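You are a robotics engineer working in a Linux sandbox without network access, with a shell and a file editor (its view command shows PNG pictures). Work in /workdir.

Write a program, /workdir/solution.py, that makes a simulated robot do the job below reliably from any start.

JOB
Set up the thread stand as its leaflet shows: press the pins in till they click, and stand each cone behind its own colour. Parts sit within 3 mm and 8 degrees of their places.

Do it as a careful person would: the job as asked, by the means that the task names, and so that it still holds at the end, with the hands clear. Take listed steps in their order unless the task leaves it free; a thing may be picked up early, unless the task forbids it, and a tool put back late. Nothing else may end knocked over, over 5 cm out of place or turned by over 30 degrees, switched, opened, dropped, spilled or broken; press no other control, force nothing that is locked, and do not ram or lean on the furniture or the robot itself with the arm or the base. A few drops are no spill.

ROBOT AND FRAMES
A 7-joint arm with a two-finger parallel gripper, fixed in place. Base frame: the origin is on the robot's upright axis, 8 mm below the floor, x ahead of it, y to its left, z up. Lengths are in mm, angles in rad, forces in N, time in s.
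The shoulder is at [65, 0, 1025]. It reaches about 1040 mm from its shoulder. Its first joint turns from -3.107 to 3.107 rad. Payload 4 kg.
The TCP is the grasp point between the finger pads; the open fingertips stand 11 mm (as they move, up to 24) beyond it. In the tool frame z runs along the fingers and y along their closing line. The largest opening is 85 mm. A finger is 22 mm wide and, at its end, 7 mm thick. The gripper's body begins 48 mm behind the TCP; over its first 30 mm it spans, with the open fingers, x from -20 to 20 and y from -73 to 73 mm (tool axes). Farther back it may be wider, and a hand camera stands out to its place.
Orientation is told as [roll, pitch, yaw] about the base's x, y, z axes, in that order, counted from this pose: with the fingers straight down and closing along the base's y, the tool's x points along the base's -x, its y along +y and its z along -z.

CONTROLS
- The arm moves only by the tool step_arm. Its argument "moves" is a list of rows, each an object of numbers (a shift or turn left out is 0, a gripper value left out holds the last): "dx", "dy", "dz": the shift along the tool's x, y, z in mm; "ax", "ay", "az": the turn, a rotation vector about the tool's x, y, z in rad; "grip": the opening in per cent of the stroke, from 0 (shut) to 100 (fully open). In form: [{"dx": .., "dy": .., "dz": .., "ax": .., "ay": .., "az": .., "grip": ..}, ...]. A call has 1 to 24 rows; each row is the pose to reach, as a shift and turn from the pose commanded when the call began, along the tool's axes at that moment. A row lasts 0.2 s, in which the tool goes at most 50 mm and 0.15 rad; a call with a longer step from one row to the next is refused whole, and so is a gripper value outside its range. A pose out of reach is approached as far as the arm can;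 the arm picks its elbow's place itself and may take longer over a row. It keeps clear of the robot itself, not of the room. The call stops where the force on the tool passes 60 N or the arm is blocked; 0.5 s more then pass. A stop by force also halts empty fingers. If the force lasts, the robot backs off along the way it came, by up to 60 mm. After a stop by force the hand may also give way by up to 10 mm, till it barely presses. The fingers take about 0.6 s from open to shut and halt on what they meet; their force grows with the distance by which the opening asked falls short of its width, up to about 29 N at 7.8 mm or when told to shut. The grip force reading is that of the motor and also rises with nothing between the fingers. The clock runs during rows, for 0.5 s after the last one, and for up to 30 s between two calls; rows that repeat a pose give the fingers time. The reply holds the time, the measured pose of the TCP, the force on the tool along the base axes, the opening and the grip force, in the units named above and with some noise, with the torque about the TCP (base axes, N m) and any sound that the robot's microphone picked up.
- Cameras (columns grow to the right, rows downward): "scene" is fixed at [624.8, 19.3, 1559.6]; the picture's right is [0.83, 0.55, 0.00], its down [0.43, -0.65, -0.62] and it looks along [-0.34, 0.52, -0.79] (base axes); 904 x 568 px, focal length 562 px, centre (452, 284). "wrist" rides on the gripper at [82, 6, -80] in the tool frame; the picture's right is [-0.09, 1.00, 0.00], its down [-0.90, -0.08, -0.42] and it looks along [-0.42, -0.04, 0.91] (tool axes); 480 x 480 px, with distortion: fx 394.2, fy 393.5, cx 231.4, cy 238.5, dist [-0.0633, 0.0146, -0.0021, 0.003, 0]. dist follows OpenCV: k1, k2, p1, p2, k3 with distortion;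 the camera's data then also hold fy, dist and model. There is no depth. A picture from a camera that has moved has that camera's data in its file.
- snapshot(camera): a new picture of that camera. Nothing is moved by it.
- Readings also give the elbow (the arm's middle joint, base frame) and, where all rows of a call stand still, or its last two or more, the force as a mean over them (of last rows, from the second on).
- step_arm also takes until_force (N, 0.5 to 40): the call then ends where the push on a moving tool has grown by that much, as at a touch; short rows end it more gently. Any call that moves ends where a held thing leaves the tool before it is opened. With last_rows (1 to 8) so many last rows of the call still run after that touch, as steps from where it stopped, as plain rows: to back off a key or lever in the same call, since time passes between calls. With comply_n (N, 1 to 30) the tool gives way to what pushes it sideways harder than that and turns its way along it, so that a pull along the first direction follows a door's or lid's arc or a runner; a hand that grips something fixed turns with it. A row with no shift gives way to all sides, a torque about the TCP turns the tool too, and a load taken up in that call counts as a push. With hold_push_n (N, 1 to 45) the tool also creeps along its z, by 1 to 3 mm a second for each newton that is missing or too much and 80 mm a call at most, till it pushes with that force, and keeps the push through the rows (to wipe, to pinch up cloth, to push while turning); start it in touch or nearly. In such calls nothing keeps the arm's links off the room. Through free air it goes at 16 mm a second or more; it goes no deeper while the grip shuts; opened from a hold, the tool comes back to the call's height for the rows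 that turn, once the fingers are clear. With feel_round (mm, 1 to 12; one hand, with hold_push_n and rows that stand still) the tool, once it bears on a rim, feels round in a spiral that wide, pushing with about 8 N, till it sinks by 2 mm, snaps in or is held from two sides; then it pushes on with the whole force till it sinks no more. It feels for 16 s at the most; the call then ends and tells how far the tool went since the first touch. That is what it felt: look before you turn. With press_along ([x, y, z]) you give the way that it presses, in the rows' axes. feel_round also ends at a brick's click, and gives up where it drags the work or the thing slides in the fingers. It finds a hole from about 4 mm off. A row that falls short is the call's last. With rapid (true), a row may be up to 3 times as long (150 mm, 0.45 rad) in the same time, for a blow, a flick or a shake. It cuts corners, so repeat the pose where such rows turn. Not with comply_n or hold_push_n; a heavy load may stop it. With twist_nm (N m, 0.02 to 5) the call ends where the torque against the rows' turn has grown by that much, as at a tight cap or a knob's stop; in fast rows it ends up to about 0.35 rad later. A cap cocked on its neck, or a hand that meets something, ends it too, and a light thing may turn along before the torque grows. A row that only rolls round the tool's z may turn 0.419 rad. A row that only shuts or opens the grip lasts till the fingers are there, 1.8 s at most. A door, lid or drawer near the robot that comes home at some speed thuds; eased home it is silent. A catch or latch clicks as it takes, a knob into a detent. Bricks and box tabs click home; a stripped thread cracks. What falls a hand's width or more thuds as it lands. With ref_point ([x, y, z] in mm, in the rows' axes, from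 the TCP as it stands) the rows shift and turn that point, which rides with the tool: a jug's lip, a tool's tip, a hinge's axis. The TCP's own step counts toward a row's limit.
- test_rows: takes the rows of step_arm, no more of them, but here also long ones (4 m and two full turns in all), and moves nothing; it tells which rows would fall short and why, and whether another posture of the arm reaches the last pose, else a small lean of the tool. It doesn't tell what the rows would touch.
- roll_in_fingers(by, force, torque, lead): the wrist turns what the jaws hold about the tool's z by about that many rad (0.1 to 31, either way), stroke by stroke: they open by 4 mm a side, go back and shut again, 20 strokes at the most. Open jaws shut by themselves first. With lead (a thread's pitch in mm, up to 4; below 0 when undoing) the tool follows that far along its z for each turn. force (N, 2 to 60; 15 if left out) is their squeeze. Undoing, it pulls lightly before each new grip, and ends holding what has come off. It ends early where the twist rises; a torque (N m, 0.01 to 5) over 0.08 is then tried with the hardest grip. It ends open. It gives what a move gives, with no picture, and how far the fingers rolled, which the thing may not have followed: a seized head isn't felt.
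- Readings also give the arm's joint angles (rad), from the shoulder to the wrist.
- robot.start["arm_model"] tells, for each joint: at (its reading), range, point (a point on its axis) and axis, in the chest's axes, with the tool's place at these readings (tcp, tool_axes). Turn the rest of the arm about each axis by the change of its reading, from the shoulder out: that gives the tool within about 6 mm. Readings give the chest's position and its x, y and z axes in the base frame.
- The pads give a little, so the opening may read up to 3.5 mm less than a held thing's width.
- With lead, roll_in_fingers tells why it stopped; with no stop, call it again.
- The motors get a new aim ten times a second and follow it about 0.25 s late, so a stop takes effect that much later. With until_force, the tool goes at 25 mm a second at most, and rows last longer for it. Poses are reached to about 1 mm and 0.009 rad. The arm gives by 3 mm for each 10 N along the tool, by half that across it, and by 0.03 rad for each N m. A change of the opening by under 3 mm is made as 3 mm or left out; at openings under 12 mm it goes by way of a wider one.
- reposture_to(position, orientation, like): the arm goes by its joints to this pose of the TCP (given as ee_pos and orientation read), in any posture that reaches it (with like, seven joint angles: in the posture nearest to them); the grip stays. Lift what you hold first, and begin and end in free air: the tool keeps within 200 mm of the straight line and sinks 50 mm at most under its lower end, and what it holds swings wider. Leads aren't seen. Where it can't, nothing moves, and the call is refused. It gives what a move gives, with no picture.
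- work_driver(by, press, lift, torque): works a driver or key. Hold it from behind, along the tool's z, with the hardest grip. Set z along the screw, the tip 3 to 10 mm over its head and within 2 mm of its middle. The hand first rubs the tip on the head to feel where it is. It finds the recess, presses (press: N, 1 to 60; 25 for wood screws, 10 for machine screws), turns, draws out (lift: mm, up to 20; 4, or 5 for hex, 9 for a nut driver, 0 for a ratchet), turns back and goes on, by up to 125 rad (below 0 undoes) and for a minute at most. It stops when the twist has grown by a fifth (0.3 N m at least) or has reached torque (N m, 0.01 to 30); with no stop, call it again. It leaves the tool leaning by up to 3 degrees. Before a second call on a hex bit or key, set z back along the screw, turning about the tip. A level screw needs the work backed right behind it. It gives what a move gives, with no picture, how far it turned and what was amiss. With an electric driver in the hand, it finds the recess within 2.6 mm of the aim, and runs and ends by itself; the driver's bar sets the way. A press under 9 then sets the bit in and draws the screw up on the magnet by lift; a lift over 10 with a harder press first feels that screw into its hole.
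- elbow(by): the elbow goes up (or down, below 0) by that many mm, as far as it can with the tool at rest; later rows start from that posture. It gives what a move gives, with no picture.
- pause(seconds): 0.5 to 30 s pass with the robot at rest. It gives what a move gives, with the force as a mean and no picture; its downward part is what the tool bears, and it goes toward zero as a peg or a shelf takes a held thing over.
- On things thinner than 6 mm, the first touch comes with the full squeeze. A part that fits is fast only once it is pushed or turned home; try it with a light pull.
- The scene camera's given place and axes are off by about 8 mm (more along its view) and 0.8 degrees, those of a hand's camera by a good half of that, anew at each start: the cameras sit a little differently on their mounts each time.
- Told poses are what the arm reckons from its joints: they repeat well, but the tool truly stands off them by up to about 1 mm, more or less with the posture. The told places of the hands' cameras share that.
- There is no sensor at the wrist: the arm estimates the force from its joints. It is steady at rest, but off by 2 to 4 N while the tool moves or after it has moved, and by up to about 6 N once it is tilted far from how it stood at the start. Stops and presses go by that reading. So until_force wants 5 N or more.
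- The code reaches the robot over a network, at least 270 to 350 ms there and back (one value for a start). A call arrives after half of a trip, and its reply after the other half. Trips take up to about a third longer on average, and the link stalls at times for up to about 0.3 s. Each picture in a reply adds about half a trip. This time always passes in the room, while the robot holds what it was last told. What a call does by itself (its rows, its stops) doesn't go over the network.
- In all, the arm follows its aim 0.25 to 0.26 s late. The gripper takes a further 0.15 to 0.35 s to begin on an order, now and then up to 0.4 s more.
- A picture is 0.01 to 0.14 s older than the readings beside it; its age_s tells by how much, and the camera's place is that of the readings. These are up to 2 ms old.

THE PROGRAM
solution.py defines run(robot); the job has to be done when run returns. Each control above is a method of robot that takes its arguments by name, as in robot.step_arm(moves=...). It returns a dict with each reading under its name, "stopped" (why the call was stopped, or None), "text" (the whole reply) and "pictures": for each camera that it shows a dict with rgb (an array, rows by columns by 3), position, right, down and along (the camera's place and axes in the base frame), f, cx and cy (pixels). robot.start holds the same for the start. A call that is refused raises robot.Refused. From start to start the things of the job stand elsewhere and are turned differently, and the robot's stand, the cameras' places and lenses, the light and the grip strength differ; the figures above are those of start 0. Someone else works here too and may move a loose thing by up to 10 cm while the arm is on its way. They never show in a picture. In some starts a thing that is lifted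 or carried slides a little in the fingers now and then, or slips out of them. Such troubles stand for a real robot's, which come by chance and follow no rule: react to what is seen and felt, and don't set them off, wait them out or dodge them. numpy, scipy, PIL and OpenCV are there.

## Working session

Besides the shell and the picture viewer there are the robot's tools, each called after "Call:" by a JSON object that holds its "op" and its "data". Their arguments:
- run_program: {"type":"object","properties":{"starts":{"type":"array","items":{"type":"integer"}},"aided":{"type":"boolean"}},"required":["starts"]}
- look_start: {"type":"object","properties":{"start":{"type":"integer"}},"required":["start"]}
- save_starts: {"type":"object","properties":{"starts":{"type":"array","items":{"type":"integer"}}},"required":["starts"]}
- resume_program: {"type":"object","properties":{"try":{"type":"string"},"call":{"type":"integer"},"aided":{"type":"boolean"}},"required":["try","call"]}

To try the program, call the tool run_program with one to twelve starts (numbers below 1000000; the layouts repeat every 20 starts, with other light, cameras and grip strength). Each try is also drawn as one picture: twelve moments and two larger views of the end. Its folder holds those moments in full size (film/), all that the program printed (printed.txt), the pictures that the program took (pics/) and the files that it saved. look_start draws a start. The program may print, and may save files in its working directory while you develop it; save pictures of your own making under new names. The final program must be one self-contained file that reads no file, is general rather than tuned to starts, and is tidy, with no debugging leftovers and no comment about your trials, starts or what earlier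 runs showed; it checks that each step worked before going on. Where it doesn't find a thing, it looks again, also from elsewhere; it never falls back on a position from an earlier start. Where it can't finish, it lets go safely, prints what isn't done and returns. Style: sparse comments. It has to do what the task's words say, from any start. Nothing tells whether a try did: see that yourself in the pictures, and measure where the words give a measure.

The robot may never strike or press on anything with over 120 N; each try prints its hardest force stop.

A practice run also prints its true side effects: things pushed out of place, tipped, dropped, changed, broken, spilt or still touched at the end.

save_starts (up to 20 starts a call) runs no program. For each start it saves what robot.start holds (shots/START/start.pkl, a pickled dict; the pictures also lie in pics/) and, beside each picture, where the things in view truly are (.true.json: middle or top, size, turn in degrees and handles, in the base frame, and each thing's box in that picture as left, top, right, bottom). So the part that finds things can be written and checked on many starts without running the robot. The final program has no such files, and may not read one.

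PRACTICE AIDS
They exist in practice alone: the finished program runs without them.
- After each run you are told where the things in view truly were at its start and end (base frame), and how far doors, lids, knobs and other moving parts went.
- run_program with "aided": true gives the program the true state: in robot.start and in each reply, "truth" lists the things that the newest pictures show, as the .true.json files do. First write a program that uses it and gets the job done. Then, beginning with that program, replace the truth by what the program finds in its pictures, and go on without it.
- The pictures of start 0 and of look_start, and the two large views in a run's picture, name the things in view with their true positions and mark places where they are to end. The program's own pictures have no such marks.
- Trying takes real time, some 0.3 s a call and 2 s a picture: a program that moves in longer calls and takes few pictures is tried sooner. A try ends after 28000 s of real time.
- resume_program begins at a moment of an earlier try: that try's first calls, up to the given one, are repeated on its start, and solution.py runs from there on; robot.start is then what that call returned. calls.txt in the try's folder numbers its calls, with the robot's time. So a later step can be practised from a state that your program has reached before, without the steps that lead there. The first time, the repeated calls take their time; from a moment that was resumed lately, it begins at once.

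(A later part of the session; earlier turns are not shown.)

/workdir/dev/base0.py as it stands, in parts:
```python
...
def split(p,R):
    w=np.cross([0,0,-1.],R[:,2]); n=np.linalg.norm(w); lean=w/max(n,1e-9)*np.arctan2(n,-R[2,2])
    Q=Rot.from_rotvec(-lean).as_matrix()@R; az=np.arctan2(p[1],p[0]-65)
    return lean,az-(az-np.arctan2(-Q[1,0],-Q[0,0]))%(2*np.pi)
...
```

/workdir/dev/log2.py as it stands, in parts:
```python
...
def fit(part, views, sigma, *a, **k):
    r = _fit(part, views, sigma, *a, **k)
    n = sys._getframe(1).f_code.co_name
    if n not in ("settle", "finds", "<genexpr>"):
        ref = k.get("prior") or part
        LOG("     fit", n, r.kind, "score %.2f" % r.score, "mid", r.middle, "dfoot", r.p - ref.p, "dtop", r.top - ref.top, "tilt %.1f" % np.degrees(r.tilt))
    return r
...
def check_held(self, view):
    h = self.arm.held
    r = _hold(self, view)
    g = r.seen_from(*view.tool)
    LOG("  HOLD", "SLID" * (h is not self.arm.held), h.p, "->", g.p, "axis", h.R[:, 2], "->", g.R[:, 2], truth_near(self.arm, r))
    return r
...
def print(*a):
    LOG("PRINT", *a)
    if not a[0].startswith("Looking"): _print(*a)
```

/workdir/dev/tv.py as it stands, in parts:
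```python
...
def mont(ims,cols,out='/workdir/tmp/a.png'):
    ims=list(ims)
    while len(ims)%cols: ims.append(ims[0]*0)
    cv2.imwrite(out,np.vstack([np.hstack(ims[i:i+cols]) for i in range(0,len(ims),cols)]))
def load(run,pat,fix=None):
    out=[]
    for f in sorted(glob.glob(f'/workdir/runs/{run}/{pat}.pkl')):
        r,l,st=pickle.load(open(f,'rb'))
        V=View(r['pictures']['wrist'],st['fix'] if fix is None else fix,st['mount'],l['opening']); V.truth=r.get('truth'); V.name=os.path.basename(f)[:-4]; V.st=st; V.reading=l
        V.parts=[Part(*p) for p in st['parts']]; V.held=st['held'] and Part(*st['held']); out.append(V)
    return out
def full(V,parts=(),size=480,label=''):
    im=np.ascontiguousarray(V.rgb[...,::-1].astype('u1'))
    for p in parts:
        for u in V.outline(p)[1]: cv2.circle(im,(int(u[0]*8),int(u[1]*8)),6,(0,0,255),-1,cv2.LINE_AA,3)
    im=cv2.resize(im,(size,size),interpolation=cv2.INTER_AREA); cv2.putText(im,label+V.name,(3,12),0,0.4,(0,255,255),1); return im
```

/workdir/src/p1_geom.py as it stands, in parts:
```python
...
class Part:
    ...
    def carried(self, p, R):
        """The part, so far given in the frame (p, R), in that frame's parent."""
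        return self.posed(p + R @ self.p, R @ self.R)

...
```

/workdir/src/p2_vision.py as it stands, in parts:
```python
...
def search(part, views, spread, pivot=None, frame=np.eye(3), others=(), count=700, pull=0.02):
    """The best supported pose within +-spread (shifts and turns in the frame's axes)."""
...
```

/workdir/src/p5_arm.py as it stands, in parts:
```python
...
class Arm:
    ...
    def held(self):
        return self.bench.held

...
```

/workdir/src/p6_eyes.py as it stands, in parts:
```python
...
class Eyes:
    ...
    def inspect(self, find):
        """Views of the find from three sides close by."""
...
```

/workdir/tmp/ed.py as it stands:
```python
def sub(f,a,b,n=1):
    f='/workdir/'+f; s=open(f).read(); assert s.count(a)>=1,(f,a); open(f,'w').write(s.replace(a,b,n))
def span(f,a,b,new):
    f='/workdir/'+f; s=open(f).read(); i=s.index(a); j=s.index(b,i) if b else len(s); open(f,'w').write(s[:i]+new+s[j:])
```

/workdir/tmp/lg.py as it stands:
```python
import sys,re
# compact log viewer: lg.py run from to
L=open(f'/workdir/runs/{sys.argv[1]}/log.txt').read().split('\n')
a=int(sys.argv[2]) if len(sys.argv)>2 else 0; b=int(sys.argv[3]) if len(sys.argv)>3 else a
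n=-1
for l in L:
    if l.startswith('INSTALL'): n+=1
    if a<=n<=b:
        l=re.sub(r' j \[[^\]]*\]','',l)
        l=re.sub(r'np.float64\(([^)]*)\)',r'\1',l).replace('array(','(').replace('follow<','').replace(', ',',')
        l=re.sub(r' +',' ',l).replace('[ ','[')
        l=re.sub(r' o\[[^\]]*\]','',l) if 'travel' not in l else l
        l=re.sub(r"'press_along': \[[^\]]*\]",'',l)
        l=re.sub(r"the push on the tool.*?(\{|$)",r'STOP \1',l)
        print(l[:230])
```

```bash
cd /workdir && python tmp/lg.py 022_start1001 -1 -1 2>/dev/null | grep -v "travel\|find_plate\|grip" | head -40; python tmp/lg.py 022_start1001 0 0 2>/dev/null| head -19; python tmp/lg.py 022_start1001 1 2 2>/dev/null| grep -v "look\|sweep" | cut -c1-200 | grep -v "<pick"
```

```text
v000_sight_plate
v001_measure_plate
v002_measure_plate
v003_measure_plate
v004_measure_plate
v005_measure_plate
v006_sweep
v007_sweep
v008_sweep
v009_sweep
v010_sweep
v011_sweep
v012_sweep
 FOUND pin [513.29 367.82 791.2 ] s0.51 tilt 0 axis [0. -0. 1.]
 FOUND pin [544.95 335.93 791.35] s0.51 tilt 0 axis [0. 0. 1.]
 FOUND pin [577.46 302.27 791.55] s0.51 tilt 0 axis [0. -0. 1.]
 FOUND pin [609.5 269.9 791.42] s0.50 tilt 0 axis [0. 0.01 1. ]
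 FOUND mast [650.18 227.36 841.57] s0.65 tilt 0 axis [-0. -0. 1.]
 FOUND cone [229.78 650.28 806.08] s0.68 tilt 1 axis [0.01 -0.01 1. ]
 FOUND cone [66.69 670.52 805.56] s0.68 tilt 1 axis [0.01 -0.01 1. ]
 FOUND cone [150.34 550.69 805.78] s0.65 tilt 1 axis [0.01 0. 1. ]
 FOUND cone [152.44 740.31 805.84] s0.63 tilt 0 axis [-0. -0.01 1. ]
 FOUND holder [439.66 486.11 767.29] s0.81 tilt 0 axis [-0. -0. 1.]
 FOUND holder [416.98 558.01 759.72] s0.77 tilt 0 axis [-0. -0. 1.]
 FOUND holder [635.66 328.31 763.29] s0.76 tilt 19 axis [0.23 0.23 0.95]
 FOUND holder [493.13 101.62 767.25] s0.71 tilt 0 axis [-0. 0. 1.]
 FOUND bar [589.08 222.9 764.81] s0.71 tilt 1 axis [0.02 0.01 1. ]
INSTALL pin 0 cpu 60
 PLAN cost 0.04 w 9.6/24.6 toolz [0. 0. -1.] uv [190.31 89.1 39.93] None
 travel<pick 12 t88.7 p[512.3,367.4,880.2] o[0.0,0.002,2.337] e[-0.91 -0.32 -0.29] F[0.0,-0.3,1.7] w24.5 
v013_check_loose
 fit check_loose pin score 0.52 mid [513.09 367.76 791.11] dfoot [-0.17 -0.07 -0.06] dtop [-0.19 -0.08 -0.06] tilt 0.2
 go<pick 2 t90.7 p[512.9,367.6,872.0] e[-0.12 -0.04 -0.43] F[-0.5,-0.6,1.1] w24.5 
 touch<pick<install 15 {'until_force': 8} t94.5 p[513.3,367.7,820.2] e[0.21 0. -0.23] F[-1.4,-0.7,0.0] w24.5 
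 grip<pick<install 3 t96.6 p[513.2,367.6,820.4] e[0.11 -0.1 -0.03] F[-1.5,-0.7,0.3] w9.7 
 rise<pick 4 t98.3 p[512.5,367.5,865.5] e[-0.53 -0.15 0.07] F[0.3,-0.3,0.5] w9.7 
 travel<line_up 13 t101.9 p[249.6,498.0,882.9] o[-0.004,0.004,2.346] e[-0.3 -0.06 -0.37] F[-0.8,0.6,-0.1] w9.7 
v014_line_up
 fit check_held pin score 0.53 mid [249.2 498.48 853.49] dfoot [-0.37 0.09 0.09] dtop [-0.48 0.26 0.09] tilt 0.2
 fit check_held pin score 0.48 mid [249.35 498.12 855.45] dfoot [0.34 -0.69 2.06] dtop [-0.91 0.32 2.04] tilt 1.2
 fit check_held pin score 0.43 mid [249.04 498.81 850.93] dfoot [-1.12 0.93 0.54] dtop [-0.08 0.05 0.53] tilt 1.1
 fit check_held pin score 0.37 mid [249.49 498.33 847.2 ] dfoot [-0.31 0.11 -0.2 ] dtop [0. -0.1 -0.2] tilt 0.4
 fit check_held pin score 0.39 mid [249.29 498.3 844.31] dfoot [-0.36 0.09 -0.09] dtop [-0.37 -0.16 -0.09] tilt 0.4
 fit check_held pin score 0.34 mid [249.46 498.35 841.74] dfoot [-0.2 -0.02 0.34] dtop [-0.21 0.03 0.34] tilt 0.2
 fit check_held pin score 0.32 mid [249.57 498.23 838.33] dfoot [-0.1 -0.13 -0.07] dtop [-0.11 -0.11 -0.07] tilt 0.3
 fit check_held pin score 0.34 mid [249.37 498.38 834.93] dfoot [-0.42 0.2 -0.47] dtop [-0.21 -0.16 -0.47] tilt 0.5
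INSTALL pin 0 cpu 64
 PLAN cost 0.04 w 9.6/24.6 toolz [0. 0. -1.] uv [217.32 -59.41 40.05] None
v023_check_loose
 fit check_loose pin score 0.50 mid [430.09 249.77 791.17] dfoot [0.65 -0.2 -0.11] dtop [0.71 -0.33 -0.11] tilt 0.2
 travel<line_up 11 t186.6 p[245.8,498.2,883.9] o[-0.005,-0.005,2.36] e[0.52 0.36 -0.11] F[-1.1,0.5,0.4] w9.7 
v024_line_up
 fit check_held pin score 0.54 mid [245.43 498.74 853.91] dfoot [-0.65 0.39 0.01] dtop [-0. -0.01 0. ] tilt 0.9
 fit check_held pin score 0.48 mid [245.35 498.54 855.56] dfoot [-0.12 -0.21 1.65] dtop [-0.68 0.2 1.65] tilt 0.5
 fit check_held pin score 0.37 mid [245.05 499.16 851.1 ] dfoot [-1.47 1.22 0.21] dtop [0.03 -0.03 0.18] tilt 1.8
 fit check_held pin score 0.36 mid [245.58 498.4 847.18] dfoot [-0.21 -0.06 -0.73] dtop [-0.19 -0.3 -0.73] tilt 0.6
 fit check_held pin score 0.34 mid [245.67 498.36 844.46] dfoot [-0.06 -0.21 -0.45] dtop [-0.18 -0.25 -0.45] tilt 0.5
 fit check_held pin score 0.27 mid [245.88 498.28 841.42] dfoot [0.23 -0.42 -0.49] dtop [-0.08 -0.22 -0.49] tilt 0.4
 fit check_held pin score 0.31 mid [245.56 498.54 839.43] dfoot [-0.16 -0.11 0.52] dtop [-0.36 -0.04 0.52] tilt 0.5
 fit check_held pin score 0.31 mid [245.63 498.54 835.81] dfoot [-0.13 -0.06 -0.1 ] dtop [-0.27 -0.12 -0.1 ] tilt 0.5
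 fit check_held pin score 0.32 mid [246.4 497.68 832.89] dfoot [1.12 -1.46 -0.02] dtop [-0.01 -0.46 -0.02] tilt 0.9
 fit check_held pin score 0.31 mid [246.01 498.21 830.03] dfoot [0.42 -0.68 0.12] dtop [-0.13 -0.21 0.12] tilt 0.4
 HOLD [-0.1 -0. 68.35] -> [-0.84 0.19 68.35] axis [0. 0. -1.] -> [0.01 -0. -1. ] [246.0,498.0,854.0] tilt 1 yaw -25.0 truth-mine [0.57 -0.74 0.09]
 fit check_plate plate score 0.73 mid [321.33 439.41 774.95] dfoot [0.23 -0.17 -0. ] dtop [0.23 -0.17 -0. ] tilt 0.0
 go<come_over 2 t188.5 p[245.4,497.2,873.5] e[-0.11 -0.34 -0.01] F[0.1,0.3,0.3] w9.7 
 touch<come_over<press_in 7 {'until_force': 8} t190.8 p[246.5,497.7,842.4] e[0.99 0.16 -0.11] F[-1.1,0.5,0.3] w9.7 
 press_in<install<new 1 {'hold_push_n': 30,'feel_round': 4,} t208.7 p[245.0,497.1,834.0] e[0. 0. 0.] F[1.2,-7.0,10.2] w9.7 {'the tool went since the f': [-0.8,-0.8,-1.4]}
PRINT Looking again: the pin did not find its hole.
 rise<free_hand 5 t210.6 p[242.8,499.5,889.9] e[-2.59 2.02 -4.1 ] F[-0.6,0.5,0.5] w9.7 
v025_set_down
 fit check_held pin score 0.39 mid [242.97 499.42 859.4 ] dfoot [-0.48 0.18 -0.06] dtop [0.27 -0.35 -0.06] tilt 0.1
 fit check_held pin score 0.41 mid [242.84 499.03 867. ] dfoot [0.52 -1.15 7.57] dtop [-1. 0.2 7.52] tilt 2.1
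 fit check_held pin score 0.32 mid [242.73 499.26 856.16] dfoot [-0.33 -0.26 -0.3 ] dtop [-0.38 -0.24 -0.3 ] tilt 0.6
 fit check_held pin score 0.34 mid [242.58 499.49 853.82] dfoot [-0.47 -0.03 0.36] dtop [-0.52 -0.02 0.36] tilt 0.6
 fit check_held pin score 0.32 mid [242.78 499.3 849.56] dfoot [-0.39 -0.11 -0.91] dtop [-0.21 -0.31 -0.91] tilt 0.4
 fit check_held pin score 0.33 mid [242.71 499.33 846.87] dfoot [-0.43 -0.13 -0.59] dtop [-0.33 -0.23 -0.59] tilt 0.5
 fit check_held pin score 0.30 mid [242.83 499.26 844.3 ] dfoot [-0.21 -0.28 -0.16] dtop [-0.31 -0.24 -0.16] tilt 0.7
 fit check_held pin score 0.29 mid [242.73 499.32 841.89] dfoot [-0.34 -0.24 0.43] dtop [-0.37 -0.15 0.43] tilt 0.7
 fit check_held pin score 0.30 mid [242.66 499.51 838.9 ] dfoot [-0.45 -0.01 0.43] dtop [-0.42 -0.01 0.44] tilt 0.6
 fit check_held pin score 0.30 mid [242.89 499.16 835.98] dfoot [-0.08 -0.55 0.52] dtop [-0.32 -0.17 0.52] tilt 0.9
 HOLD [-0.1 -0. 68.35] -> [-0.56 0.22 68.41] axis [0. 0. -1.] -> [0.01 -0. -1. ] [243.0,499.0,860.0] tilt 2 yaw -26.0 truth-mine [0.03 -0.42 0.6 ]
 travel<set_down 11 t214.4 p[429.5,250.0,861.8] o[-0.009,-0.007,2.348] e[-1.32 2.23 -6.47] F[-1.3,0.5,1.4] w9.7 
 go<travel 2 t215.7 p[431.1,247.8,867.9] o[0.002,-0.005,2.348] e[0.28 0.03 -0.37] F[-1.0,0.8,0.5] w9.7 
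 touch<set_down<free_hand 15 {'until_force': 6} t219.4 p[430.5,247.4,820.5] e[-0.33 -0.37 0. ] F[-1.3,1.2,1.8] w9.7 stopped in row 14: the force on the tool changed by as much as was asked; the comman
 grip<release<set_down 3 t221.3 p[430.5,247.5,820.6] e[-0.33 -0.27 0.1 ] F[-1.3,1.4,1.7] w22.7 
 rise<release 7 t223.6 p[430.7,247.7,895.7] e[-0.13 -0.07 0.2 ] F[-1.8,0.8,1.4] w22.7 
 fit check_plate plate score 0.81 mid [319.98 439.25 774.95] dfoot [-1.35 -0.16 0. ] dtop [-1.35 -0.16 -0. ] tilt 0.0
 MISSING []
INSTALL pin 0 cpu 68
 PLAN cost 0.04 w 9.6/24.6 toolz [0. 0. -1.] uv [216.97 -60.51 40.01] None
v033_check_loose
 fit check_loose pin score 0.51 mid [428.85 249.18 791.16] dfoot [0.44 -0.33 -0.08] dtop [0.41 -0.39 -0.08] tilt 0.1
 travel<line_up 11 t269.3 p[243.7,497.4,883.6] o[0.004,-0.009,2.362] e[0.11 0.44 0.18] F[-0.7,-0.4,0.4] w9.7 
v034_line_up
 fit check_held pin score 0.54 mid [243.73 497.46 854.13] dfoot [-0.36 0.28 0.06] dtop [-0.29 0.27 0.06] tilt 0.2
 fit check_held pin score 0.46 mid [244.12 497.01 856.49] dfoot [0.5 -0.55 2.42] dtop [-0.36 0.22 2.42] tilt 0.7
 fit check_held pin score 0.42 mid [243.48 497.75 851.54] dfoot [-1.17 1.07 0.48] dtop [0.03 0.07 0.46] tilt 1.3
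 fit check_held pin score 0.34 mid [243.76 497.32 847.96] dfoot [-0.37 0.31 -0.11] dtop [-0.19 -0.01 -0.11] tilt 0.4
 fit check_held pin score 0.35 mid [243.81 497.13 844.87] dfoot [-0.16 0.07 -0.2 ] dtop [-0.29 -0.15 -0.2 ] tilt 0.2
 fit check_held pin score 0.31 mid [244.01 497.05 841.76] dfoot [0.07 -0.13 -0.31] dtop [-0.12 -0.11 -0.31] tilt 0.0
 fit check_held pin score 0.30 mid [243.76 497.3 839.16] dfoot [-0.31 0.28 0.09] dtop [-0.23 -0.01 0.09] tilt 0.3
 fit check_held pin score 0.30 mid [244. 497.05 836.13] dfoot [0.12 -0.16 0.06] dtop [-0.17 -0.05 0.06] tilt 0.1
 fit check_held pin score 0.29 mid [244.63 496.41 832.58] dfoot [1.04 -1.14 -0.49] dtop [0.18 -0.34 -0.49] tilt 0.7
 fit check_held pin score 0.34 mid [244.31 496.88 829.47] dfoot [0.38 -0.37 -0.59] dtop [0.2 -0.16 -0.59] tilt 0.1
 HOLD [0.49 0. 67.76] -> [0.04 0.05 67.7 ] axis [-0.01 0. -1. ] -> [-0.01 -0. -1. ] [244.0,497.0,854.0] tilt 0 yaw -25.0 truth-mine [0.27 -0.46 -0.13]
 fit check_plate plate score 0.74 mid [320.38 439.19 774.95] dfoot [0.4 -0.06 0. ] dtop [0.4 -0.06 0. ] tilt 0.0
 go<come_over 2 t271.3 p[244.2,496.8,873.8] e[-0.01 0.28 0.95] F[-1.3,0.4,0.1] w9.7 
 touch<come_over<press_in 7 {'until_force': 8} t273.6 p[244.9,496.6,841.8] e[0.69 0.08 -0.05] F[-1.9,1.3,0.8] w9.7 
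 press_in<install<new 1 {'hold_push_n': 30,'feel_round': 4,} t277.4 p[244.5,497.8,831.3] e[0. 0. 0.] F[-1.7,0.2,4.3] w9.7 stopped in row 1: it sank and bears again,or is held from two sides; the comma
 grip<release<press_in 3 t279.3 p[244.5,497.8,829.7] e[0. 0. -1.6] F[-0.4,0.9,1.4] w22.7 
 rise<release 7 t281.6 p[245.1,498.9,904.5] e[-0.13 0.35 -1.79] F[-1.5,0.5,0.4] w22.7 
v035_press_home
 fit press_home pin score 0.42 dmid [-0.58 1.49 -0.04] tilt 1.9
 travel<press_home 3 t283.7 p[243.6,497.0,908.6] o[0.005,-0.002,2.368] e[-0.37 0.26 -0.92] F[-1.0,1.0,0.8] w22.7 
 go<press_home 2 t285.0 p[244.3,496.9,878.3] e[0.33 0.16 -1.22] F[-0.5,0.7,0.8] w0.0 
 touch<press_home<install 8 {'until_force': 8} t287.8 p[244.4,497.5,864.1] e[0.41 0.75 -0. ] F[-0.2,1.4,2.1] w0.0 stopped in row 8: the force on the tool changed by as much as was asked; the commanded
 press_home<install<new 12 {'hold_push_n': 25} t291.0 p[246.2,501.8,863.3] e[0. 0. 0.] F[-1.5,0.2,26.2] w0.0 
 press_home<install<new 12 {'hold_push_n': 36} t294.4 p[246.4,504.2,863.0] e[0. 0. 0.] F[-2.7,1.4,35.8] w0.0 
 press_home<install<new 12 {'hold_push_n': 45} t297.6 p[246.1,505.2,862.4] e[0. 0. 0.] F[-3.9,0.7,44.8] w0.0 
 rise<press_home 4 t299.3 p[244.3,496.6,863.6] e[-1.21 -8. -28.79] F[-0.5,1.1,1.5] w0.0 
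 grip<press_home<install 3 t301.2 p[244.4,496.7,863.1] e[-0.75 -5.5 -20.65] F[-1.0,1.5,1.1] w29.9 
PRINT Looking again: the pin does not click home.
 rise<free_hand 6 t303.2 p[243.4,497.2,923.1] e[-0.9 -4.13 -20.64] F[-1.3,1.2,0.1] w29.9 
 go<travel 2 t309.5 p[110.4,592.5,1052.5] o[-0.004,0.297,-2.372] e[0.74 -0.07 0.6 ] F[-0.2,0.4,-0.2] w29.9 
 fit check_plate plate score 0.80 mid [320.04 439.24 774.95] dfoot [-0.34 0.05 -0. ] dtop [-0.34 0.05 -0. ] tilt 0.0
 MISSING []
```

```bash
cd /workdir && python - <<'E'
import re
s=open('dev/log.py').read()
s=s.replace('if n not in ("settle", "finds", "<genexpr>"):','if n not in ("settle", "finds", "<genexpr>", "check_held", "find_plate"):')
open('dev/log.py','w').write(s)
s=open('dev/log2.py').read()
s=s.replace('"SLID" * (h is not self.arm.held), h.p','"SLID" * (h is not self.arm.held), "fit check_held", r.kind, "score %.2f" % r.score, h.p')
open('dev/log2.py','w').write(s)
s=open('tmp/lg.py').read()
s=s.replace("    if a<=n<=b:","    if a<=n<=b and not l.strip().startswith('fit check_held'):")
open('tmp/lg.py','w').write(s)
E
for f in runs/022_*/log.txt; do echo $f | cut -d/ -f2; grep -B1 "press_in<install<new 1" $f | grep -v "^--" | python -c "
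import sys,re,numpy as np
L=sys.stdin.read().strip().split('\n')
for a,b in zip(L[::2],L[1::2]):
    g=lambda l,k: np.array(eval(re.search(' '+k+r'(\[[^\]]*\])',l).group(1)))
    t=lambda l: float(re.search(r' t([\d.]+) p',l).group(1))
    tail=re.sub(r'.* j \[[^\]]*\]','',b); tail=re.sub(r'stopped in row 1: |; the comm[^{]*|the tool went since the f','',tail)
    print('  dt %.1f'%(t(b)-t(a)),(g(b,'p')-g(a,'p')).round(1),g(b,'F'),tail[:110])
"; done; python - <<'E'
import pickle
r,rd,x=pickle.load(open('/workdir/runs/022_start1001/v035_press_home.pkl','rb'))
print(rd['text']); print(list(rd))
E
```

```text
022_start1001
  dt 17.9 [-0.8 -1.4 -8.3] [ 6.9 -2.9  9.6]   {'': [-1.1, -1.8, -1.2]}
  dt 17.9 [-1.5 -0.6 -8.4] [ 1.2 -7.  10.2]   {'': [-0.8, -0.8, -1.4]}
  dt 3.8 [ -0.4   1.2 -10.5] [-1.7  0.2  4.3]  it sank and bears again, or is held from two sides{'': [-0.1, 0.8, -5.7]}
  dt 4.3 [  0.7   1.4 -15. ] [-2.1  0.3  1.4]  it sank and bears again, or is held from two sides{'': [0.4, 0.9, -10.7], 'heard': 'snap'}
  dt 6.1 [ -0.4   1.2 -15.6] [-1.2  1.1  1.2]  it sank and bears again, or is held from two sides{'': [-0.1, 1.3, -8.2], 'heard': 'snap'}
  dt 4.5 [ -0.5  -0.1 -13.8] [-1.6  0.4  1.2]  it sank and bears again, or is held from two sides{'': [-0.6, -0.2, -8.3], 'heard': 'snap'}
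022_start102
  dt 4.2 [ -0.9   2.2 -15.2] [2.  1.2 0.8]  it sank and bears again, or is held from two sides{'': [-1.2, 1.7, -10.8], 'heard': 'snap'}
  dt 4.1 [  0.3   0.9 -16.2] [-0.3  0.5  1.3]  it sank and bears again, or is held from two sides{'': [0.3, 0.8, -10.8], 'heard': 'snap'}
  dt 5.7 [ -0.8   0.7 -15.1] [0.9 0.7 0.7]  it sank and bears again, or is held from two sides{'': [-0.8, 0.6, -10.9], 'heard': 'snap'}
  dt 4.1 [ -0.8   1.5 -14.9] [0.1 0.6 0.7]  it sank and bears again, or is held from two sides{'': [-1.0, 1.2, -5.1], 'heard': 'snap'}
022_start137
  dt 3.6 [  0.2   0.7 -18.3] [ 0.4 -1.  -4. ]  it sank and bears again, or is held from two sides{'': [-0.5, 0.0, -3.5], 'heard': 'snap'}
  dt 5.3 [  0.4   0.5 -46.3] [-0.8 -0.2  2. ]  it sank and bears again, or is held from two sides{'': [0.2, -0.1, -32.3], 'heard': 'snap'}
  dt 3.5 [  0.3   0.7 -16.2] [ 0.2  0.5 -3.2]  it sank and bears again, or is held from two sides{'': [0.1, 0.2, -3.2], 'heard': 'snap'}
  dt 3.3 [  0.1   0.4 -16.8] [-0.6  1.6 -2.8]  it sank and bears again, or is held from two sides{'': [-0.5, 0.4, -3.2], 'heard': 'snap'}
022_start139
  dt 3.9 [  1.    0.4 -15. ] [ 0.  -1.   0.5]  it sank and bears again, or is held from two sides{'': [0.4, 0.4, -10.5], 'heard': 'snap'}
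  dt 4.0 [  0.6   1.6 -15.2] [-1.5 -1.5  0.8]  it sank and bears again, or is held from two sides{'': [1.0, 1.0, -10.5], 'heard': 'snap'}
  dt 4.9 [  0.4   0.7 -14.9] [ 0.  -0.5  0.9]  it sank and bears again, or is held from two sides{'': [0.3, 0.3, -10.6], 'heard': 'snap'}
  dt 4.2 [  0.    0.3 -15. ] [-0.9 -1.   1.2]  it sank and bears again, or is held from two sides{'': [-0.1, 0.8, -10.8], 'heard': 'snap'}
022_start14
  dt 4.3 [ -0.5  -0.5 -23.7] [ 1.2 -2.3 -1.4]  it sank and bears again, or is held from two sides{'': [-0.6, -0.7, -19.1], 'heard': 'snap'}
  dt 4.6 [ -0.1  -1.1 -24.3] [-0.4 -0.8 -5.4]  it sank and bears again, or is held from two sides{'': [-0.4, -0.9, -15.0], 'heard': 'snap'}
  dt 6.1 [ -0.4  -0.1 -45.6] [ 1.6 -1.   0.4]  it sank and bears again, or is held from two sides{'': [-0.5, -0.5, -40.1], 'heard': 'snap'}
  dt 6.5 [  0.1  -0.3 -43.6] [ 1.  -1.5  1.2]  it sank and bears again, or is held from two sides{'': [-0.3, -0.9, -38.8], 'heard': 'snap'}
022_start142
  dt 4.7 [  0.1   0.7 -15.1] [-0.8  1.6  2.6]  it sank and bears again, or is held from two sides{'': [0.3, 0.9, -5.0], 'heard': 'snap'}
  dt 4.7 [  0.2   0.9 -15. ] [0.3 1.5 1. ]  it sank and bears again, or is held from two sides{'': [0.0, 0.9, -5.4], 'heard': 'snap'}
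  dt 5.2 [  1.3  -0.3 -15.7] [-0.4  0.   1.2]  it sank and bears again, or is held from two sides{'': [1.1, -0.2, -10.5], 'heard': 'snap'}
  dt 4.1 [  0.2   1.4 -14.4] [-1.1  0.4  1.3]  it sank and bears again, or is held from two sides{'': [-0.4, 1.4, -7.7], 'heard': 'snap'}
022_start144
  dt 4.3 [ -0.4   0.5 -15.9] [-1.5  0.6  0.4]  it sank and bears again, or is held from two sides{'': [0.1, 0.7, -8.3], 'heard': 'snap'}
  dt 3.6 [ -0.2   0.8 -14.9] [-1.2  1.8  1. ]  it sank and bears again, or is held from two sides{'': [0.4, 1.3, -10.4], 'heard': 'snap'}
  dt 4.3 [ -0.3   0.5 -15.8] [-0.4  2.5  0.7]  it sank and bears again, or is held from two sides{'': [0.1, 0.7, -8.3], 'heard': 'snap'}
  dt 5.7 [ -1.2   0.3 -15.5] [-0.2  1.6  0.2]  it sank and bears again, or is held from two sides{'': [-1.0, -0.1, -10.8], 'heard': 'snap'}
022_start145
  dt 3.9 [  0.    0.6 -15. ] [ 0.6  0.8 -0.5]  it sank and bears again, or is held from two sides{'': [0.0, 0.5, -4.5], 'heard': 'snap'}
  dt 4.0 [  0.4   0.8 -14.1] [-1.5 -0.2  3. ]  it sank and bears again, or is held from two sides{'': [0.0, 0.7, -4.5], 'heard': 'snap'}
  dt 5.1 [  0.6  -0.2 -14.8] [-0.5  1.5  1.3]  it sank and bears again, or is held from two sides{'': [0.5, -0.6, -10.5], 'heard': 'snap'}
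  dt 3.8 [  0.3   0.5 -16.3] [ 1.1 -1.5  0.4]  it sank and bears again, or is held from two sides{'': [0.3, 0.8, -1.2], 'heard': 'snap'}
022_start148
  dt 3.9 [  0.1   1.7 -18.9] [-1.5  3.2  1. ]  it sank and bears again, or is held from two sides{'': [0.7, 0.8, -1.2], 'heard': 'snap'}
  dt 4.1 [  0.4   1.2 -16.1] [-1.   1.3  0.5]  it sank and bears again, or is held from two sides{'': [0.5, 1.3, -4.5], 'heard': 'snap'}
  dt 3.2 [  0.5   0.7 -13.5] [0.2 1.3 0.2]  it sank and bears again, or is held from two sides{'': [0.6, 0.8, -1.2], 'heard': 'snap'}
  dt 3.8 [  0.8   0.5 -15.5] [1.  0.8 0.8]  it sank and bears again, or is held from two sides{'': [0.9, 0.4, -1.2], 'heard': 'snap'}
022_start149
  dt 4.6 [  0.7   1.9 -14.3] [ 0.7  0.2 -0.4]  it sank and bears again, or is held from two sides{'': [0.2, 1.0, -5.1], 'heard': 'snap'}
  dt 3.9 [  0.1   1.5 -14.2] [0.8 0.7 0.4]  it sank and bears again, or is held from two sides{'': [-0.2, 0.3, -3.7], 'heard': 'snap'}
  dt 4.4 [  0.6   1.7 -17.2] [ 1.9 -0.1  0.4]  it sank and bears again, or is held from two sides{'': [-0.1, 0.7, -5.0], 'heard': 'snap'}
  dt 4.7 [ -0.1   1.3 -15.8] [0.9 0.1 0.2]  it sank and bears again, or is held from two sides{'': [-0.6, 0.5, -4.9], 'heard': 'snap'}
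time_s: 281.6
ee_pos: [245.1, 498.9, 904.5]
orientation: [0.014, 0.0, 2.369]
contact_force: [-1.5, 0.5, 0.4]
torque: [0.21, -0.1, -0.06]
opening: 22.7
grasp_force: 0.1
joint angles: [1.51, 0.691, 0.531, 1.407, -0.365, 1.155, -1.702]
elbow: [83.0, 269.8, 1347.0]
joints allow a turn about the tool's z of: [1.745, -5.76]
chest position: [-0.1, 0.0, 1024.9]
chest axes: [[1.0, 0.0, 0.0], [0.0, 1.0, 0.0], [0.0, 0.0, 1.0]]
['stopped', 'text', 'time_s', 'ee_pos', 'orientation', 'contact_force', 'torque', 'opening', 'grasp_force', 'joint angles', 'elbow', "joints allow a turn about the tool's z of", 'chest position', 'chest axes', 'truth', 'pictures']
```

```bash
cd /workdir && grep "press_home" runs/022_start1001/log.txt | grep -v "^v" | sed -E 's/follow<//; s/ +/ /g; s/stopped in row/S/; s/the force on the tool changed by as much as was asked.*/FORCE/' | cut -c1-260; python - <<'E'
import pickle
r=pickle.load(open('/workdir/shots/1001/start.pkl','rb'))
print(r['arm_model'])
E
```

```text
 fit press_home pin score 0.42 dmid [-0.58 1.49 -0.04] tilt 1.9
 travel<press_home 3 t283.7 p[243.6, 497.0, 908.6] o[0.005, -0.002, 2.368] e[-0.37 0.26 -0.92] F[-1.0, 1.0, 0.8] w22.7 j [ 1.52 0.68 0.53 1.42 -0.36 1.15 -1.7 ] 
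 go<press_home 2 t285.0 p[244.3, 496.9, 878.3] o[0.004, 0.0, 2.36] e[ 0.33 0.16 -1.22] F[-0.5, 0.7, 0.8] w0.0 j [ 1.51 0.71 0.52 1.46 -0.38 1.07 -1.7 ] 
 touch<press_home<install 8 {'until_force': 8} t287.8 p[244.4, 497.5, 864.1] o[-0.002, 0.002, 2.365] e[ 0.41 0.75 -0. ] F[-0.2, 1.4, 2.1] w0.0 j [ 1.51 0.73 0.51 1.48 -0.39 1.03 -1.69] S 8: FORCE
 press_home<install<new 12 {'hold_push_n': 25} t291.0 p[246.2, 501.8, 863.3] o[-0.017, -0.009, 2.365] e[0. 0. 0.] F[-1.5, 0.2, 26.2] w0.0 j [ 1.5 0.73 0.5 1.49 -0.39 1.01 -1.68] 
 press_home<install<new 12 {'hold_push_n': 36} t294.4 p[246.4, 504.2, 863.0] o[-0.024, -0.014, 2.365] e[0. 0. 0.] F[-2.7, 1.4, 35.8] w0.0 j [ 1.5 0.73 0.5 1.49 -0.4 1. -1.68] 
 press_home<install<new 12 {'hold_push_n': 45} t297.6 p[246.1, 505.2, 862.4] o[-0.028, -0.019, 2.367] e[0. 0. 0.] F[-3.9, 0.7, 44.8] w0.0 j [ 1.5 0.73 0.5 1.49 -0.4 0.99 -1.67] 
 rise<press_home 4 t299.3 p[244.3, 496.6, 863.6] o[-0.002, 0.002, 2.365] e[ -1.21 -8. -28.79] F[-0.5, 1.1, 1.5] w0.0 j [ 1.51 0.73 0.5 1.49 -0.38 1.03 -1.69] 
 grip<press_home<install 3 t301.2 p[244.4, 496.7, 863.1] o[-0.002, 0.002, 2.365] e[ -0.75 -5.5 -20.65] F[-1.0, 1.5, 1.1] w29.9 j [ 1.51 0.73 0.5 1.49 -0.38 1.03 -1.69] 
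 fit press_home pin score 0.00 dmid [0. 0. 0.] tilt 0.0
 fit press_home pin score 0.65 dmid [-2.19 -0.62 0.85] tilt 2.9
 travel<press_home 7 t410.0 p[244.0, 497.3, 909.5] o[0.004, 0.0, 2.887] e[ 0.28 0.36 -0.02] F[-2.0, 1.1, 1.7] w85.3 j [ 1.4 0.65 0.33 1.41 -0.22 1.12 -1.3 ] 
 go<press_home 2 t411.8 p[243.8, 496.9, 879.1] o[-0.002, 0.003, 2.887] e[ 0.08 -0.04 -0.42] F[-0.8, 0.1, 0.5] w0.0 j [ 1.4 0.68 0.32 1.46 -0.23 1.03 -1.29] 
 touch<press_home<install 8 {'until_force': 8} t414.3 p[244.4, 497.9, 864.3] o[-0.005, 0.004, 2.887] e[0.68 0.96 4.78] F[-0.9, 0.8, 7.9] w0.0 j [ 1.4 0.7 0.31 1.48 -0.23 0.99 -1.28] 
 press_home<install<new 12 {'hold_push_n': 25} t417.6 p[245.7, 502.0, 862.8] o[-0.021, 0.004, 2.887] e[0. 0. 0.] F[-1.4, 1.3, 23.8] w0.0 j [ 1.4 0.7 0.3 1.48 -0.24 0.97 -1.28] 
 press_home<install<new 12 {'hold_push_n': 36} t420.8 p[246.5, 504.7, 858.2] o[-0.03, 0.003, 2.887] e[0. 0. 0.] F[-0.8, 1.9, 34.8] w0.0 j [ 1.39 0.71 0.3 1.49 -0.24 0.95 -1.28] {'heard': 'snap'}
 rise<press_home 4 t422.5 p[243.5, 497.1, 864.8] o[-0.001, 0.004, 2.887] e[ -2.77 -6.73 -23.39] F[-1.0, 0.8, 1.1] w0.0 j [ 1.4 0.7 0.3 1.48 -0.23 1. -1.29] 
 grip<press_home<install 3 t424.6 p[243.5, 497.1, 865.1] o[-0.001, 0.004, 2.887] e[ -1.94 -4.71 -16.07] F[-1.1, 0.6, 0.9] w29.9 j [ 1.4 0.7 0.3 1.48 -0.23 1. -1.29] 
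{'at': [0.81315, 0.30613, 0.00052, 1.63642, -0.0007, 1.19852, 2.33019], 'range': [[-3.05433, 3.05433], [-2.19911, 2.19911], [-3.05433, 3.05433], [0.03491, 2.53073], [-3.05433, 3.05433], [-2.04204, 2.04204], [-3.05433, 3.05433]], 'point': [[60.0, 0.0, -128.4], [63.9, -3.7, 0.0], [112.1, 38.0, 200.6], [151.1, 88.4, 401.2], [280.0, 233.8, 325.5], [347.7, 305.6, 287.0], [347.6, 305.8, 119.5]], 'axis': [[0.0, 0.0, 1.0], [-0.7265, 0.6872, 0.0], [-0.2071, -0.219, -0.9535], [-0.7261, 0.6876, -0.0002], [-0.6407, -0.6764, 0.3633], [-0.7259, 0.6878, 0.0005], [0.0, -0.0007, 1.0]], 'slides': [False, False, False, False, False, False, False], 'tcp': [347.6, 305.9, -22.5], 'tool_axes': [[-1.0, -0.0009, 0.0], [-0.0009, 1.0, 0.0007], [0.0, 0.0007, -1.0]]}
```

```bash
cd /workdir && python - <<'E'
import sys; sys.path.insert(0,'/workdir/tmp')
from ed import *
import inspect; print(inspect.getsource(span))
E
cat dev/tv.py dev/u3.py; python tmp/lg.py 022_start137 13 13 2>/dev/null | head -22
```

```text
def span(f,a,b,new):
    f='/workdir/'+f; s=open(f).read(); i=s.index(a); j=s.index(b,i) if b else len(s); open(f,'w').write(s[:i]+new+s[j:])

import pickle,glob,sys,os,time
for f in sorted(glob.glob('/workdir/src/p[1-8]_*.py')): exec(compile(open(f).read(),f,'exec'))
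np.set_printoptions(precision=2,suppress=True,linewidth=170)
def rot_of(o): return Rotation.from_euler('xyz',o).as_matrix()@DOWN
def loadv(run,pat,fix=np.zeros(6)):
    out=[]
    for f in sorted(glob.glob(f'/workdir/runs/{run}/{pat}.pkl')):
        r,l=pickle.load(open(f,'rb')); pic=r['pictures']['wrist']; V=View(pic); R=rot_of(l['orientation'])
        V=View(pic,fix,(R.T@(V.eye-l['ee_pos']),R.T@V.R),l['opening']); V.truth=r.get('truth'); V.name=os.path.basename(f)[:-4]; out.append(V)
    return out
def crop(V,parts,size=400,others=(),gamma=0.7,pad=14,around=None):
    px=[V.outline(p,others)[1] for p in parts]; a=np.vstack(px) if around is None else V.project(around)
    if len(a)==0: return np.zeros((size,size,3),'u1')
    c=(a.min(0)+a.max(0))/2; h=(a.max(0)-a.min(0)).max()/2+pad; k=size/2/h
    M=np.array([[k,0,size/2-k*c[0]],[0,k,size/2-k*c[1]]])
    im=cv2.warpAffine((255*(V.rgb/255)**gamma)[...,::-1].copy(),M,(size,size),flags=cv2.INTER_CUBIC).clip(0,255).astype('u1')
    for q,col in zip(px,itertools.cycle([(0,0,255),(255,255,0),(0,255,255)])):
        for u in q@M[:,:2].T+M[:,2]: cv2.circle(im,(int(u[0]*8),int(u[1]*8)),7,col,-1,cv2.LINE_AA,3)
    cv2.putText(im,'%s %.2f'%(getattr(V,'name',''),parts[0].score),(3,12),0,0.4,(0,255,255),1)
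    return im
def mont(ims,cols,out='/workdir/tmp/a.png'):
    ims=list(ims)
    while len(ims)%cols: ims.append(ims[0]*0)
    cv2.imwrite(out,np.vstack([np.hstack(ims[i:i+cols]) for i in range(0,len(ims),cols)]))
def load(run,pat,fix=None):
    out=[]
    for f in sorted(glob.glob(f'/workdir/runs/{run}/{pat}.pkl')):
        r,l,st=pickle.load(open(f,'rb'))
        V=View(r['pictures']['wrist'],st['fix'] if fix is None else fix,st['mount'],l['opening']); V.truth=r.get('truth'); V.name=os.path.basename(f)[:-4]; V.st=st; V.reading=l
        V.parts=[Part(*p) for p in st['parts']]; V.held=st['held'] and Part(*st['held']); out.append(V)
    return out
def full(V,parts=(),size=480,label=''):
    im=np.ascontiguousarray(V.rgb[...,::-1].astype('u1'))
    for p in parts:
        for u in V.outline(p)[1]: cv2.circle(im,(int(u[0]*8),int(u[1]*8)),6,(0,0,255),-1,cv2.LINE_AA,3)
    im=cv2.resize(im,(size,size),interpolation=cv2.INTER_AREA); cv2.putText(im,label+V.name,(3,12),0,0.4,(0,255,255),1); return im
from tv import *
Vs=[V for a in sys.argv[3:] for V in load(*a.split(':'))]
mont([full(V,size=int(sys.argv[2])) for V in Vs],int(sys.argv[1]))
INSTALL bar 0 cpu 75
 PLAN cost 8.98 w 13.0/28.0 toolz [-0.31 -0.13 -0.94] uv [273.46 -101.34 13.98] None
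 travel<pick 15 t506.2 p[372.7,288.7,846.3] o[-0.316,0.131,-0.78] e[-0.48 -0.83 0.64] F[-1.0,1.2,-0.8] w28.1 
v049_check_loose
 fit check_loose bar score 0.38 mid [401.72 232.46 768.2 ] dfoot [0.07 -0.39 -0.37] dtop [0.1 -0.25 -0.42] tilt 18.3
 go<pick 2 t508.0 p[371.7,287.2,837.5] e[-0.21 -0.55 0.18] F[-0.5,1.0,-0.4] w28.1 
 touch<pick<install 15 {'until_force': 8} t511.9 p[361.3,275.3,788.3] e[0.37 -0.38 0.36] F[-0.2,1.3,-1.3] w28.1 
 grip<pick<install 3 t513.7 p[360.6,275.2,788.9] e[-0.33 -0.48 0.96] F[0.4,1.3,-0.5] w14.0 
 rise<pick 4 t515.4 p[370.8,286.1,831.3] e[0.37 -0.02 0.63] F[-1.3,1.6,-2.3] w14.0 
 travel<line_up 15 t519.2 p[267.2,535.4,1023.4] o[0.0,0.134,-0.827] e[-0.4 0.55 -0.38] F[0.4,0.1,-0.3] w14.0 
v050_line_up
 HOLD [-63.02 0. 24.83] -> [-63.44 0.61 24.64] axis [0.13 -0. -0.99] -> [0.14 0. -0.99] [252.0,552.0,1002.0] tilt 19 yaw -48.0 truth-mine [-56.16 60.19 -0.87]
 fit check_plate plate score 0.57 mid [297.52 481.6 776.95] dfoot [-0. -0.3 0. ] dtop [-0. -0.3 0. ] tilt 0.0
 fit line_up mast score 0.21 mid [323.88 506.79 858.46] dfoot [0.04 0.07 -0. ] dtop [0.42 0.94 -0. ] tilt 0.3
PRINT Looking again: the mast has left its place.
 rise<free_hand 5 t521.8 p[267.4,535.0,1083.6] e[-0.08 -0.02 -0.07] F[-0.8,0.0,-2.3] w14.0 
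v051_set_down
 HOLD [-63.02 0. 24.83] -> [-63.6 0.63 24.6 ] axis [0.13 -0. -0.99] -> [0.14 -0. -0.99] [252.0,552.0,1062.0] tilt 18 yaw -48.0 truth-mine [-56.55 60.36 -0.81]
 travel<set_down 16 t526.6 p[76.2,660.2,835.6] o[0.0,0.133,-0.035] e[0.76 -1.01 -0.05] F[-0.7,0.6,-1.3] w14.0 
 touch<set_down<free_hand 15 {'until_force': 6} t530.1 p[75.8,661.4,791.3] e[0.32 0.24 -0. ] F[0.7,1.6,-0.1] w14.0 stopped in row 13: the force on the tool changed by as much as was asked; the commanded po 
 grip<release<set_down 3 t532.0 p[75.8,661.5,791.3] e[0.32 0.34 -0. ] F[0.6,1.9,-0.3] w26.8 
 rise<release 7 t534.2 p[75.1,661.3,866.7] e[-0.38 0.14 0.4 ] F[-1.3,1.2,-1.2] w26.8 
```

```bash
cd /workdir/dev && cat > u5.py <<'E'
from tv import *
ims=[]
for V in load('022_start137','v011*')+load('022_start137','v049*')+load('022_start137','v050*'):
    ps=[p for p in V.parts if p.kind in('bar','mast')]
    if V.held: ps.append(V.held.carried(*V.tool))
    ims.append(full(V,ps,440)); print([(t['name'],t['centre'],t['tilt'],t['yaw']) for t in V.truth if 'bar' in t['name']])
mont(ims,3)
E
OMP_NUM_THREADS=1 python u5.py
```

```text
[('guide bar', [402.0, 233.0, 768.0], 0, -42.0)]
[('guide bar', [402.0, 233.0, 768.0], 0, -42.0)]
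[('guide bar', [252.0, 552.0, 1002.0], 19, -48.0)]
```

View /workdir/tmp/a.png

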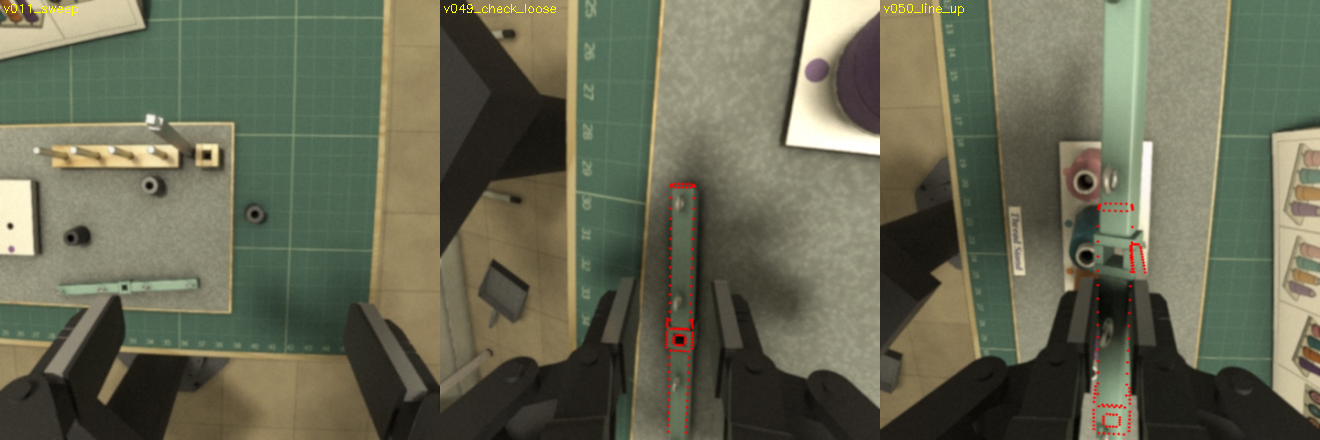

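```bash
cd /workdir && grep -h "FOUND bar" runs/022_*/log.txt runs/016_*/log.txt | cut -c1-90; cat dev/t9.py | head -50; cat dev/t12.py
```

```text
  FOUND bar [589.08 222.9  764.81] s0.71 tilt 1 axis [0.02 0.01 1.  ]
  FOUND bar [396.2  269.53 766.55] s0.59 tilt 1 axis [0.02 0.   1.  ]
  FOUND bar [401.64 232.77 768.55] s0.60 tilt 18 axis [0.21 0.23 0.95]
  FOUND bar [486.13   4.83 765.03] s0.64 tilt 3 axis [-0.01  0.05  1.  ]
  FOUND bar [492.92 232.36 763.13] s0.69 tilt 1 axis [0.03 0.   1.  ]
  FOUND bar [395.44 268.92 765.35] s0.63 tilt 1 axis [0.01 0.   1.  ]
  FOUND bar [471.22 292.38 756.85] s0.62 tilt 0 axis [0.01 0.   1.  ]
  FOUND bar [439.47 206.43 765.12] s0.65 tilt 1 axis [ 0.02 -0.    1.  ]
  FOUND bar [464.16 164.25 754.59] s0.64 tilt 1 axis [ 0.02 -0.01  1.  ]
  FOUND bar [513.43 261.61 765.76] s0.64 tilt 1 axis [ 0.01 -0.    1.  ]
  FOUND bar [426.2  165.79 763.5 ] s0.68 tilt 1 axis [0.02 0.   1.  ]
  FOUND bar [518.26 181.48 761.14] s0.66 tilt 24 axis [ 0.34 -0.23  0.91]
  FOUND bar [471.66 291.79 758.13] s0.60 tilt 2 axis [0.02 0.03 1.  ]
  FOUND bar [495.24 211.06 761.57] s0.70 tilt 2 axis [0.03 0.   1.  ]
  FOUND bar [434.09 627.2  755.43] s0.57 tilt 3 axis [0.04 0.04 1.  ]
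  FOUND bar [420.86 665.46 754.18] s0.62 tilt 4 axis [0.05 0.05 1.  ]
  FOUND bar [514.18 263.44 765.75] s0.61 tilt 2 axis [0.03 0.   1.  ]
from tv import *
def bench(s):
    P,bd,felt=pickle.load(open(f'/workdir/tmp/bench{s}.pkl','rb')); b=Bench(); P=[Part(*p) for p in P]; b.plate,b.rack=P[:2]; b.parts=P[2:]; b.backdrop=bd; b.felt=felt; b.unexplored=0; return b
class Rb: pass
def job(s,b):
    r=Rb(); r.start=pickle.load(open(f'/workdir/shots/{s}/start.pkl','rb')); j=Job(r); j.bench=j.arm.bench=j.eyes.bench=j.planner.bench=b
    j.arm.pose=(b.rack.at([400,0,320]),attitude(0,.3,heading(b.rack.R[:,0])-1.57)); return j
def rebench(run,V):
    O=load(run,'v0[01]*sweep',V.st['fix'])[:7] or load(run,'v0[01]*overview',V.st['fix'])[:7]; b=Bench(); b.plate,b.rack=V.parts[:2]; b.parts=V.parts[2:]; b.felt=felt_colour(O,b); b.backdrop=backdrop(O,b); b.unexplored=0
    for p in b.parts:
        for k in range(len(KIT[p.kind].seats)):
            if norm(b.seat(p.kind,k).p-p.p)<2: p.seat=k
    return b,O
if __name__=='__main__':
 for s in sys.argv[1:]:
    b=bench(s); j=job(s,b); A=j.arm; t=time.time(); o=[]
    for kind,k in j.empty_seats():
        try:
            part=j.choose()[0] if kind!='cone' else min((p for p in b.loose() if p.kind==kind),key=lambda p:norm(p.p-A.shoulder)); seat=b.seat(kind,k)
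            g,rest=j.planner.plan(part,seat)
        except Trouble as e: o.append(str(e)); continue
        r1=A.route(A.pose,backed(g.pose,60),g.opening); held=part.seen_from(*g.pose); b.parts.remove(part); gap=b.gaps([g.pose],g.opening)[0]
        c,p=j.planner.best_put(held,seat,g.width); r2=A.route(raised(g.pose,45),raised(p,KIT[kind].travel+45),g.width,held)
        o.append('%s L%.0f w%.0f g%.0f%s'%(kind[0],np.degrees(np.arctan2(held.R[0,2],-held.R[2,2])),g.width,gap,'' if r1 and r2 and not rest else 'XXX'))
        seat.seat=k; b.parts.append(seat); A.pose=raised(p,75)
    print(s,'%.2f'%b.rack.scale,'|'.join(o),'%.0fs'%(time.time()-t))
 for s,pat in ((4,'v01[678]*'),(7,'v02[345]*')):
    Vs=load(f'015_start{s}',pat); b,O=rebench(f'015_start{s}',Vs[0]); j=job(s,b); t=time.time()
    F=finds('pin',Vs,b,NEAR,True,O); print([(f.middle.round(),round(f.score,2),f.lying) for f in F[:3]],time.time()-t)
    b.parts.append(F[0]); g,rest=j.planner.plan(F[0],b.seat('pin',3)); print(g.cost,g.width,g.pose[1][:,2],rest and rest.p,time.time()-t)
from t9 import *
CASES=[('015_start4',15,'pin'),('015_start7',22,'pin'),('017_start8',16,'pin'),('017_start6',103,'cone'),('017_start6',89,'cone'),('017_start6',16,'pin'),('017_start2',16,'pin'),('017_start2',40,'pin'),('017_start5',17,'pin'),('017_start5',44,'pin')]
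def views(run,a,n): return [V for k in range(a,a+n) for V in load(run,'v%03d_s*'%k)]
def err(f,Vs):
    T=[t for V in Vs for t in V.truth if f.kind in t['name'].split()[-1]]; t=min(T,key=lambda t:norm(f.middle-t['centre'])); return t['centre']-f.middle
def tryplan(j,f):
    b=j.bench; t=time.time(); b.parts.append(f); k=[k for kind,k in j.empty_seats() if kind==f.kind][0]
    try:
        g,rest=j.planner.plan(f,b.seat(f.kind,k)); r='c%.1f w%.0f/%.0f lean %.0f gap %.1f %s'%(g.cost,g.width,g.opening,np.degrees(np.arccos(-g.pose[1][2,2])),b.gaps([g.pose],g.opening,ignore=[f])[0],'REST' if rest else '')
        r+=' noroute'*(j.arm.route(j.arm.pose,backed(g.pose,60),g.opening) is None)
    except Trouble as e: r='NONE'
    b.parts.remove(f); return r+' %.0fs'%(time.time()-t)
if __name__=='__main__':
  for run,a,kind in CASES[int(sys.argv[1])::2]:
    Vs=views(run,a,7); b,O=rebench(run,Vs[0]); O=O+load(run,'v00*plate',Vs[0].st['fix']); t=time.time(); N=[news(V,O,b) for V in Vs]
    F=finds(lying_guesses(kind,N,b,NEAR),N,b)
    print(run,a,len(Vs),' | '.join('%.2f t%.0f %s'%(f.score,np.degrees(f.tilt),err(f,Vs).round(1)) for f in F[:2]),tryplan(job(run[9:],b),F[0]))
```

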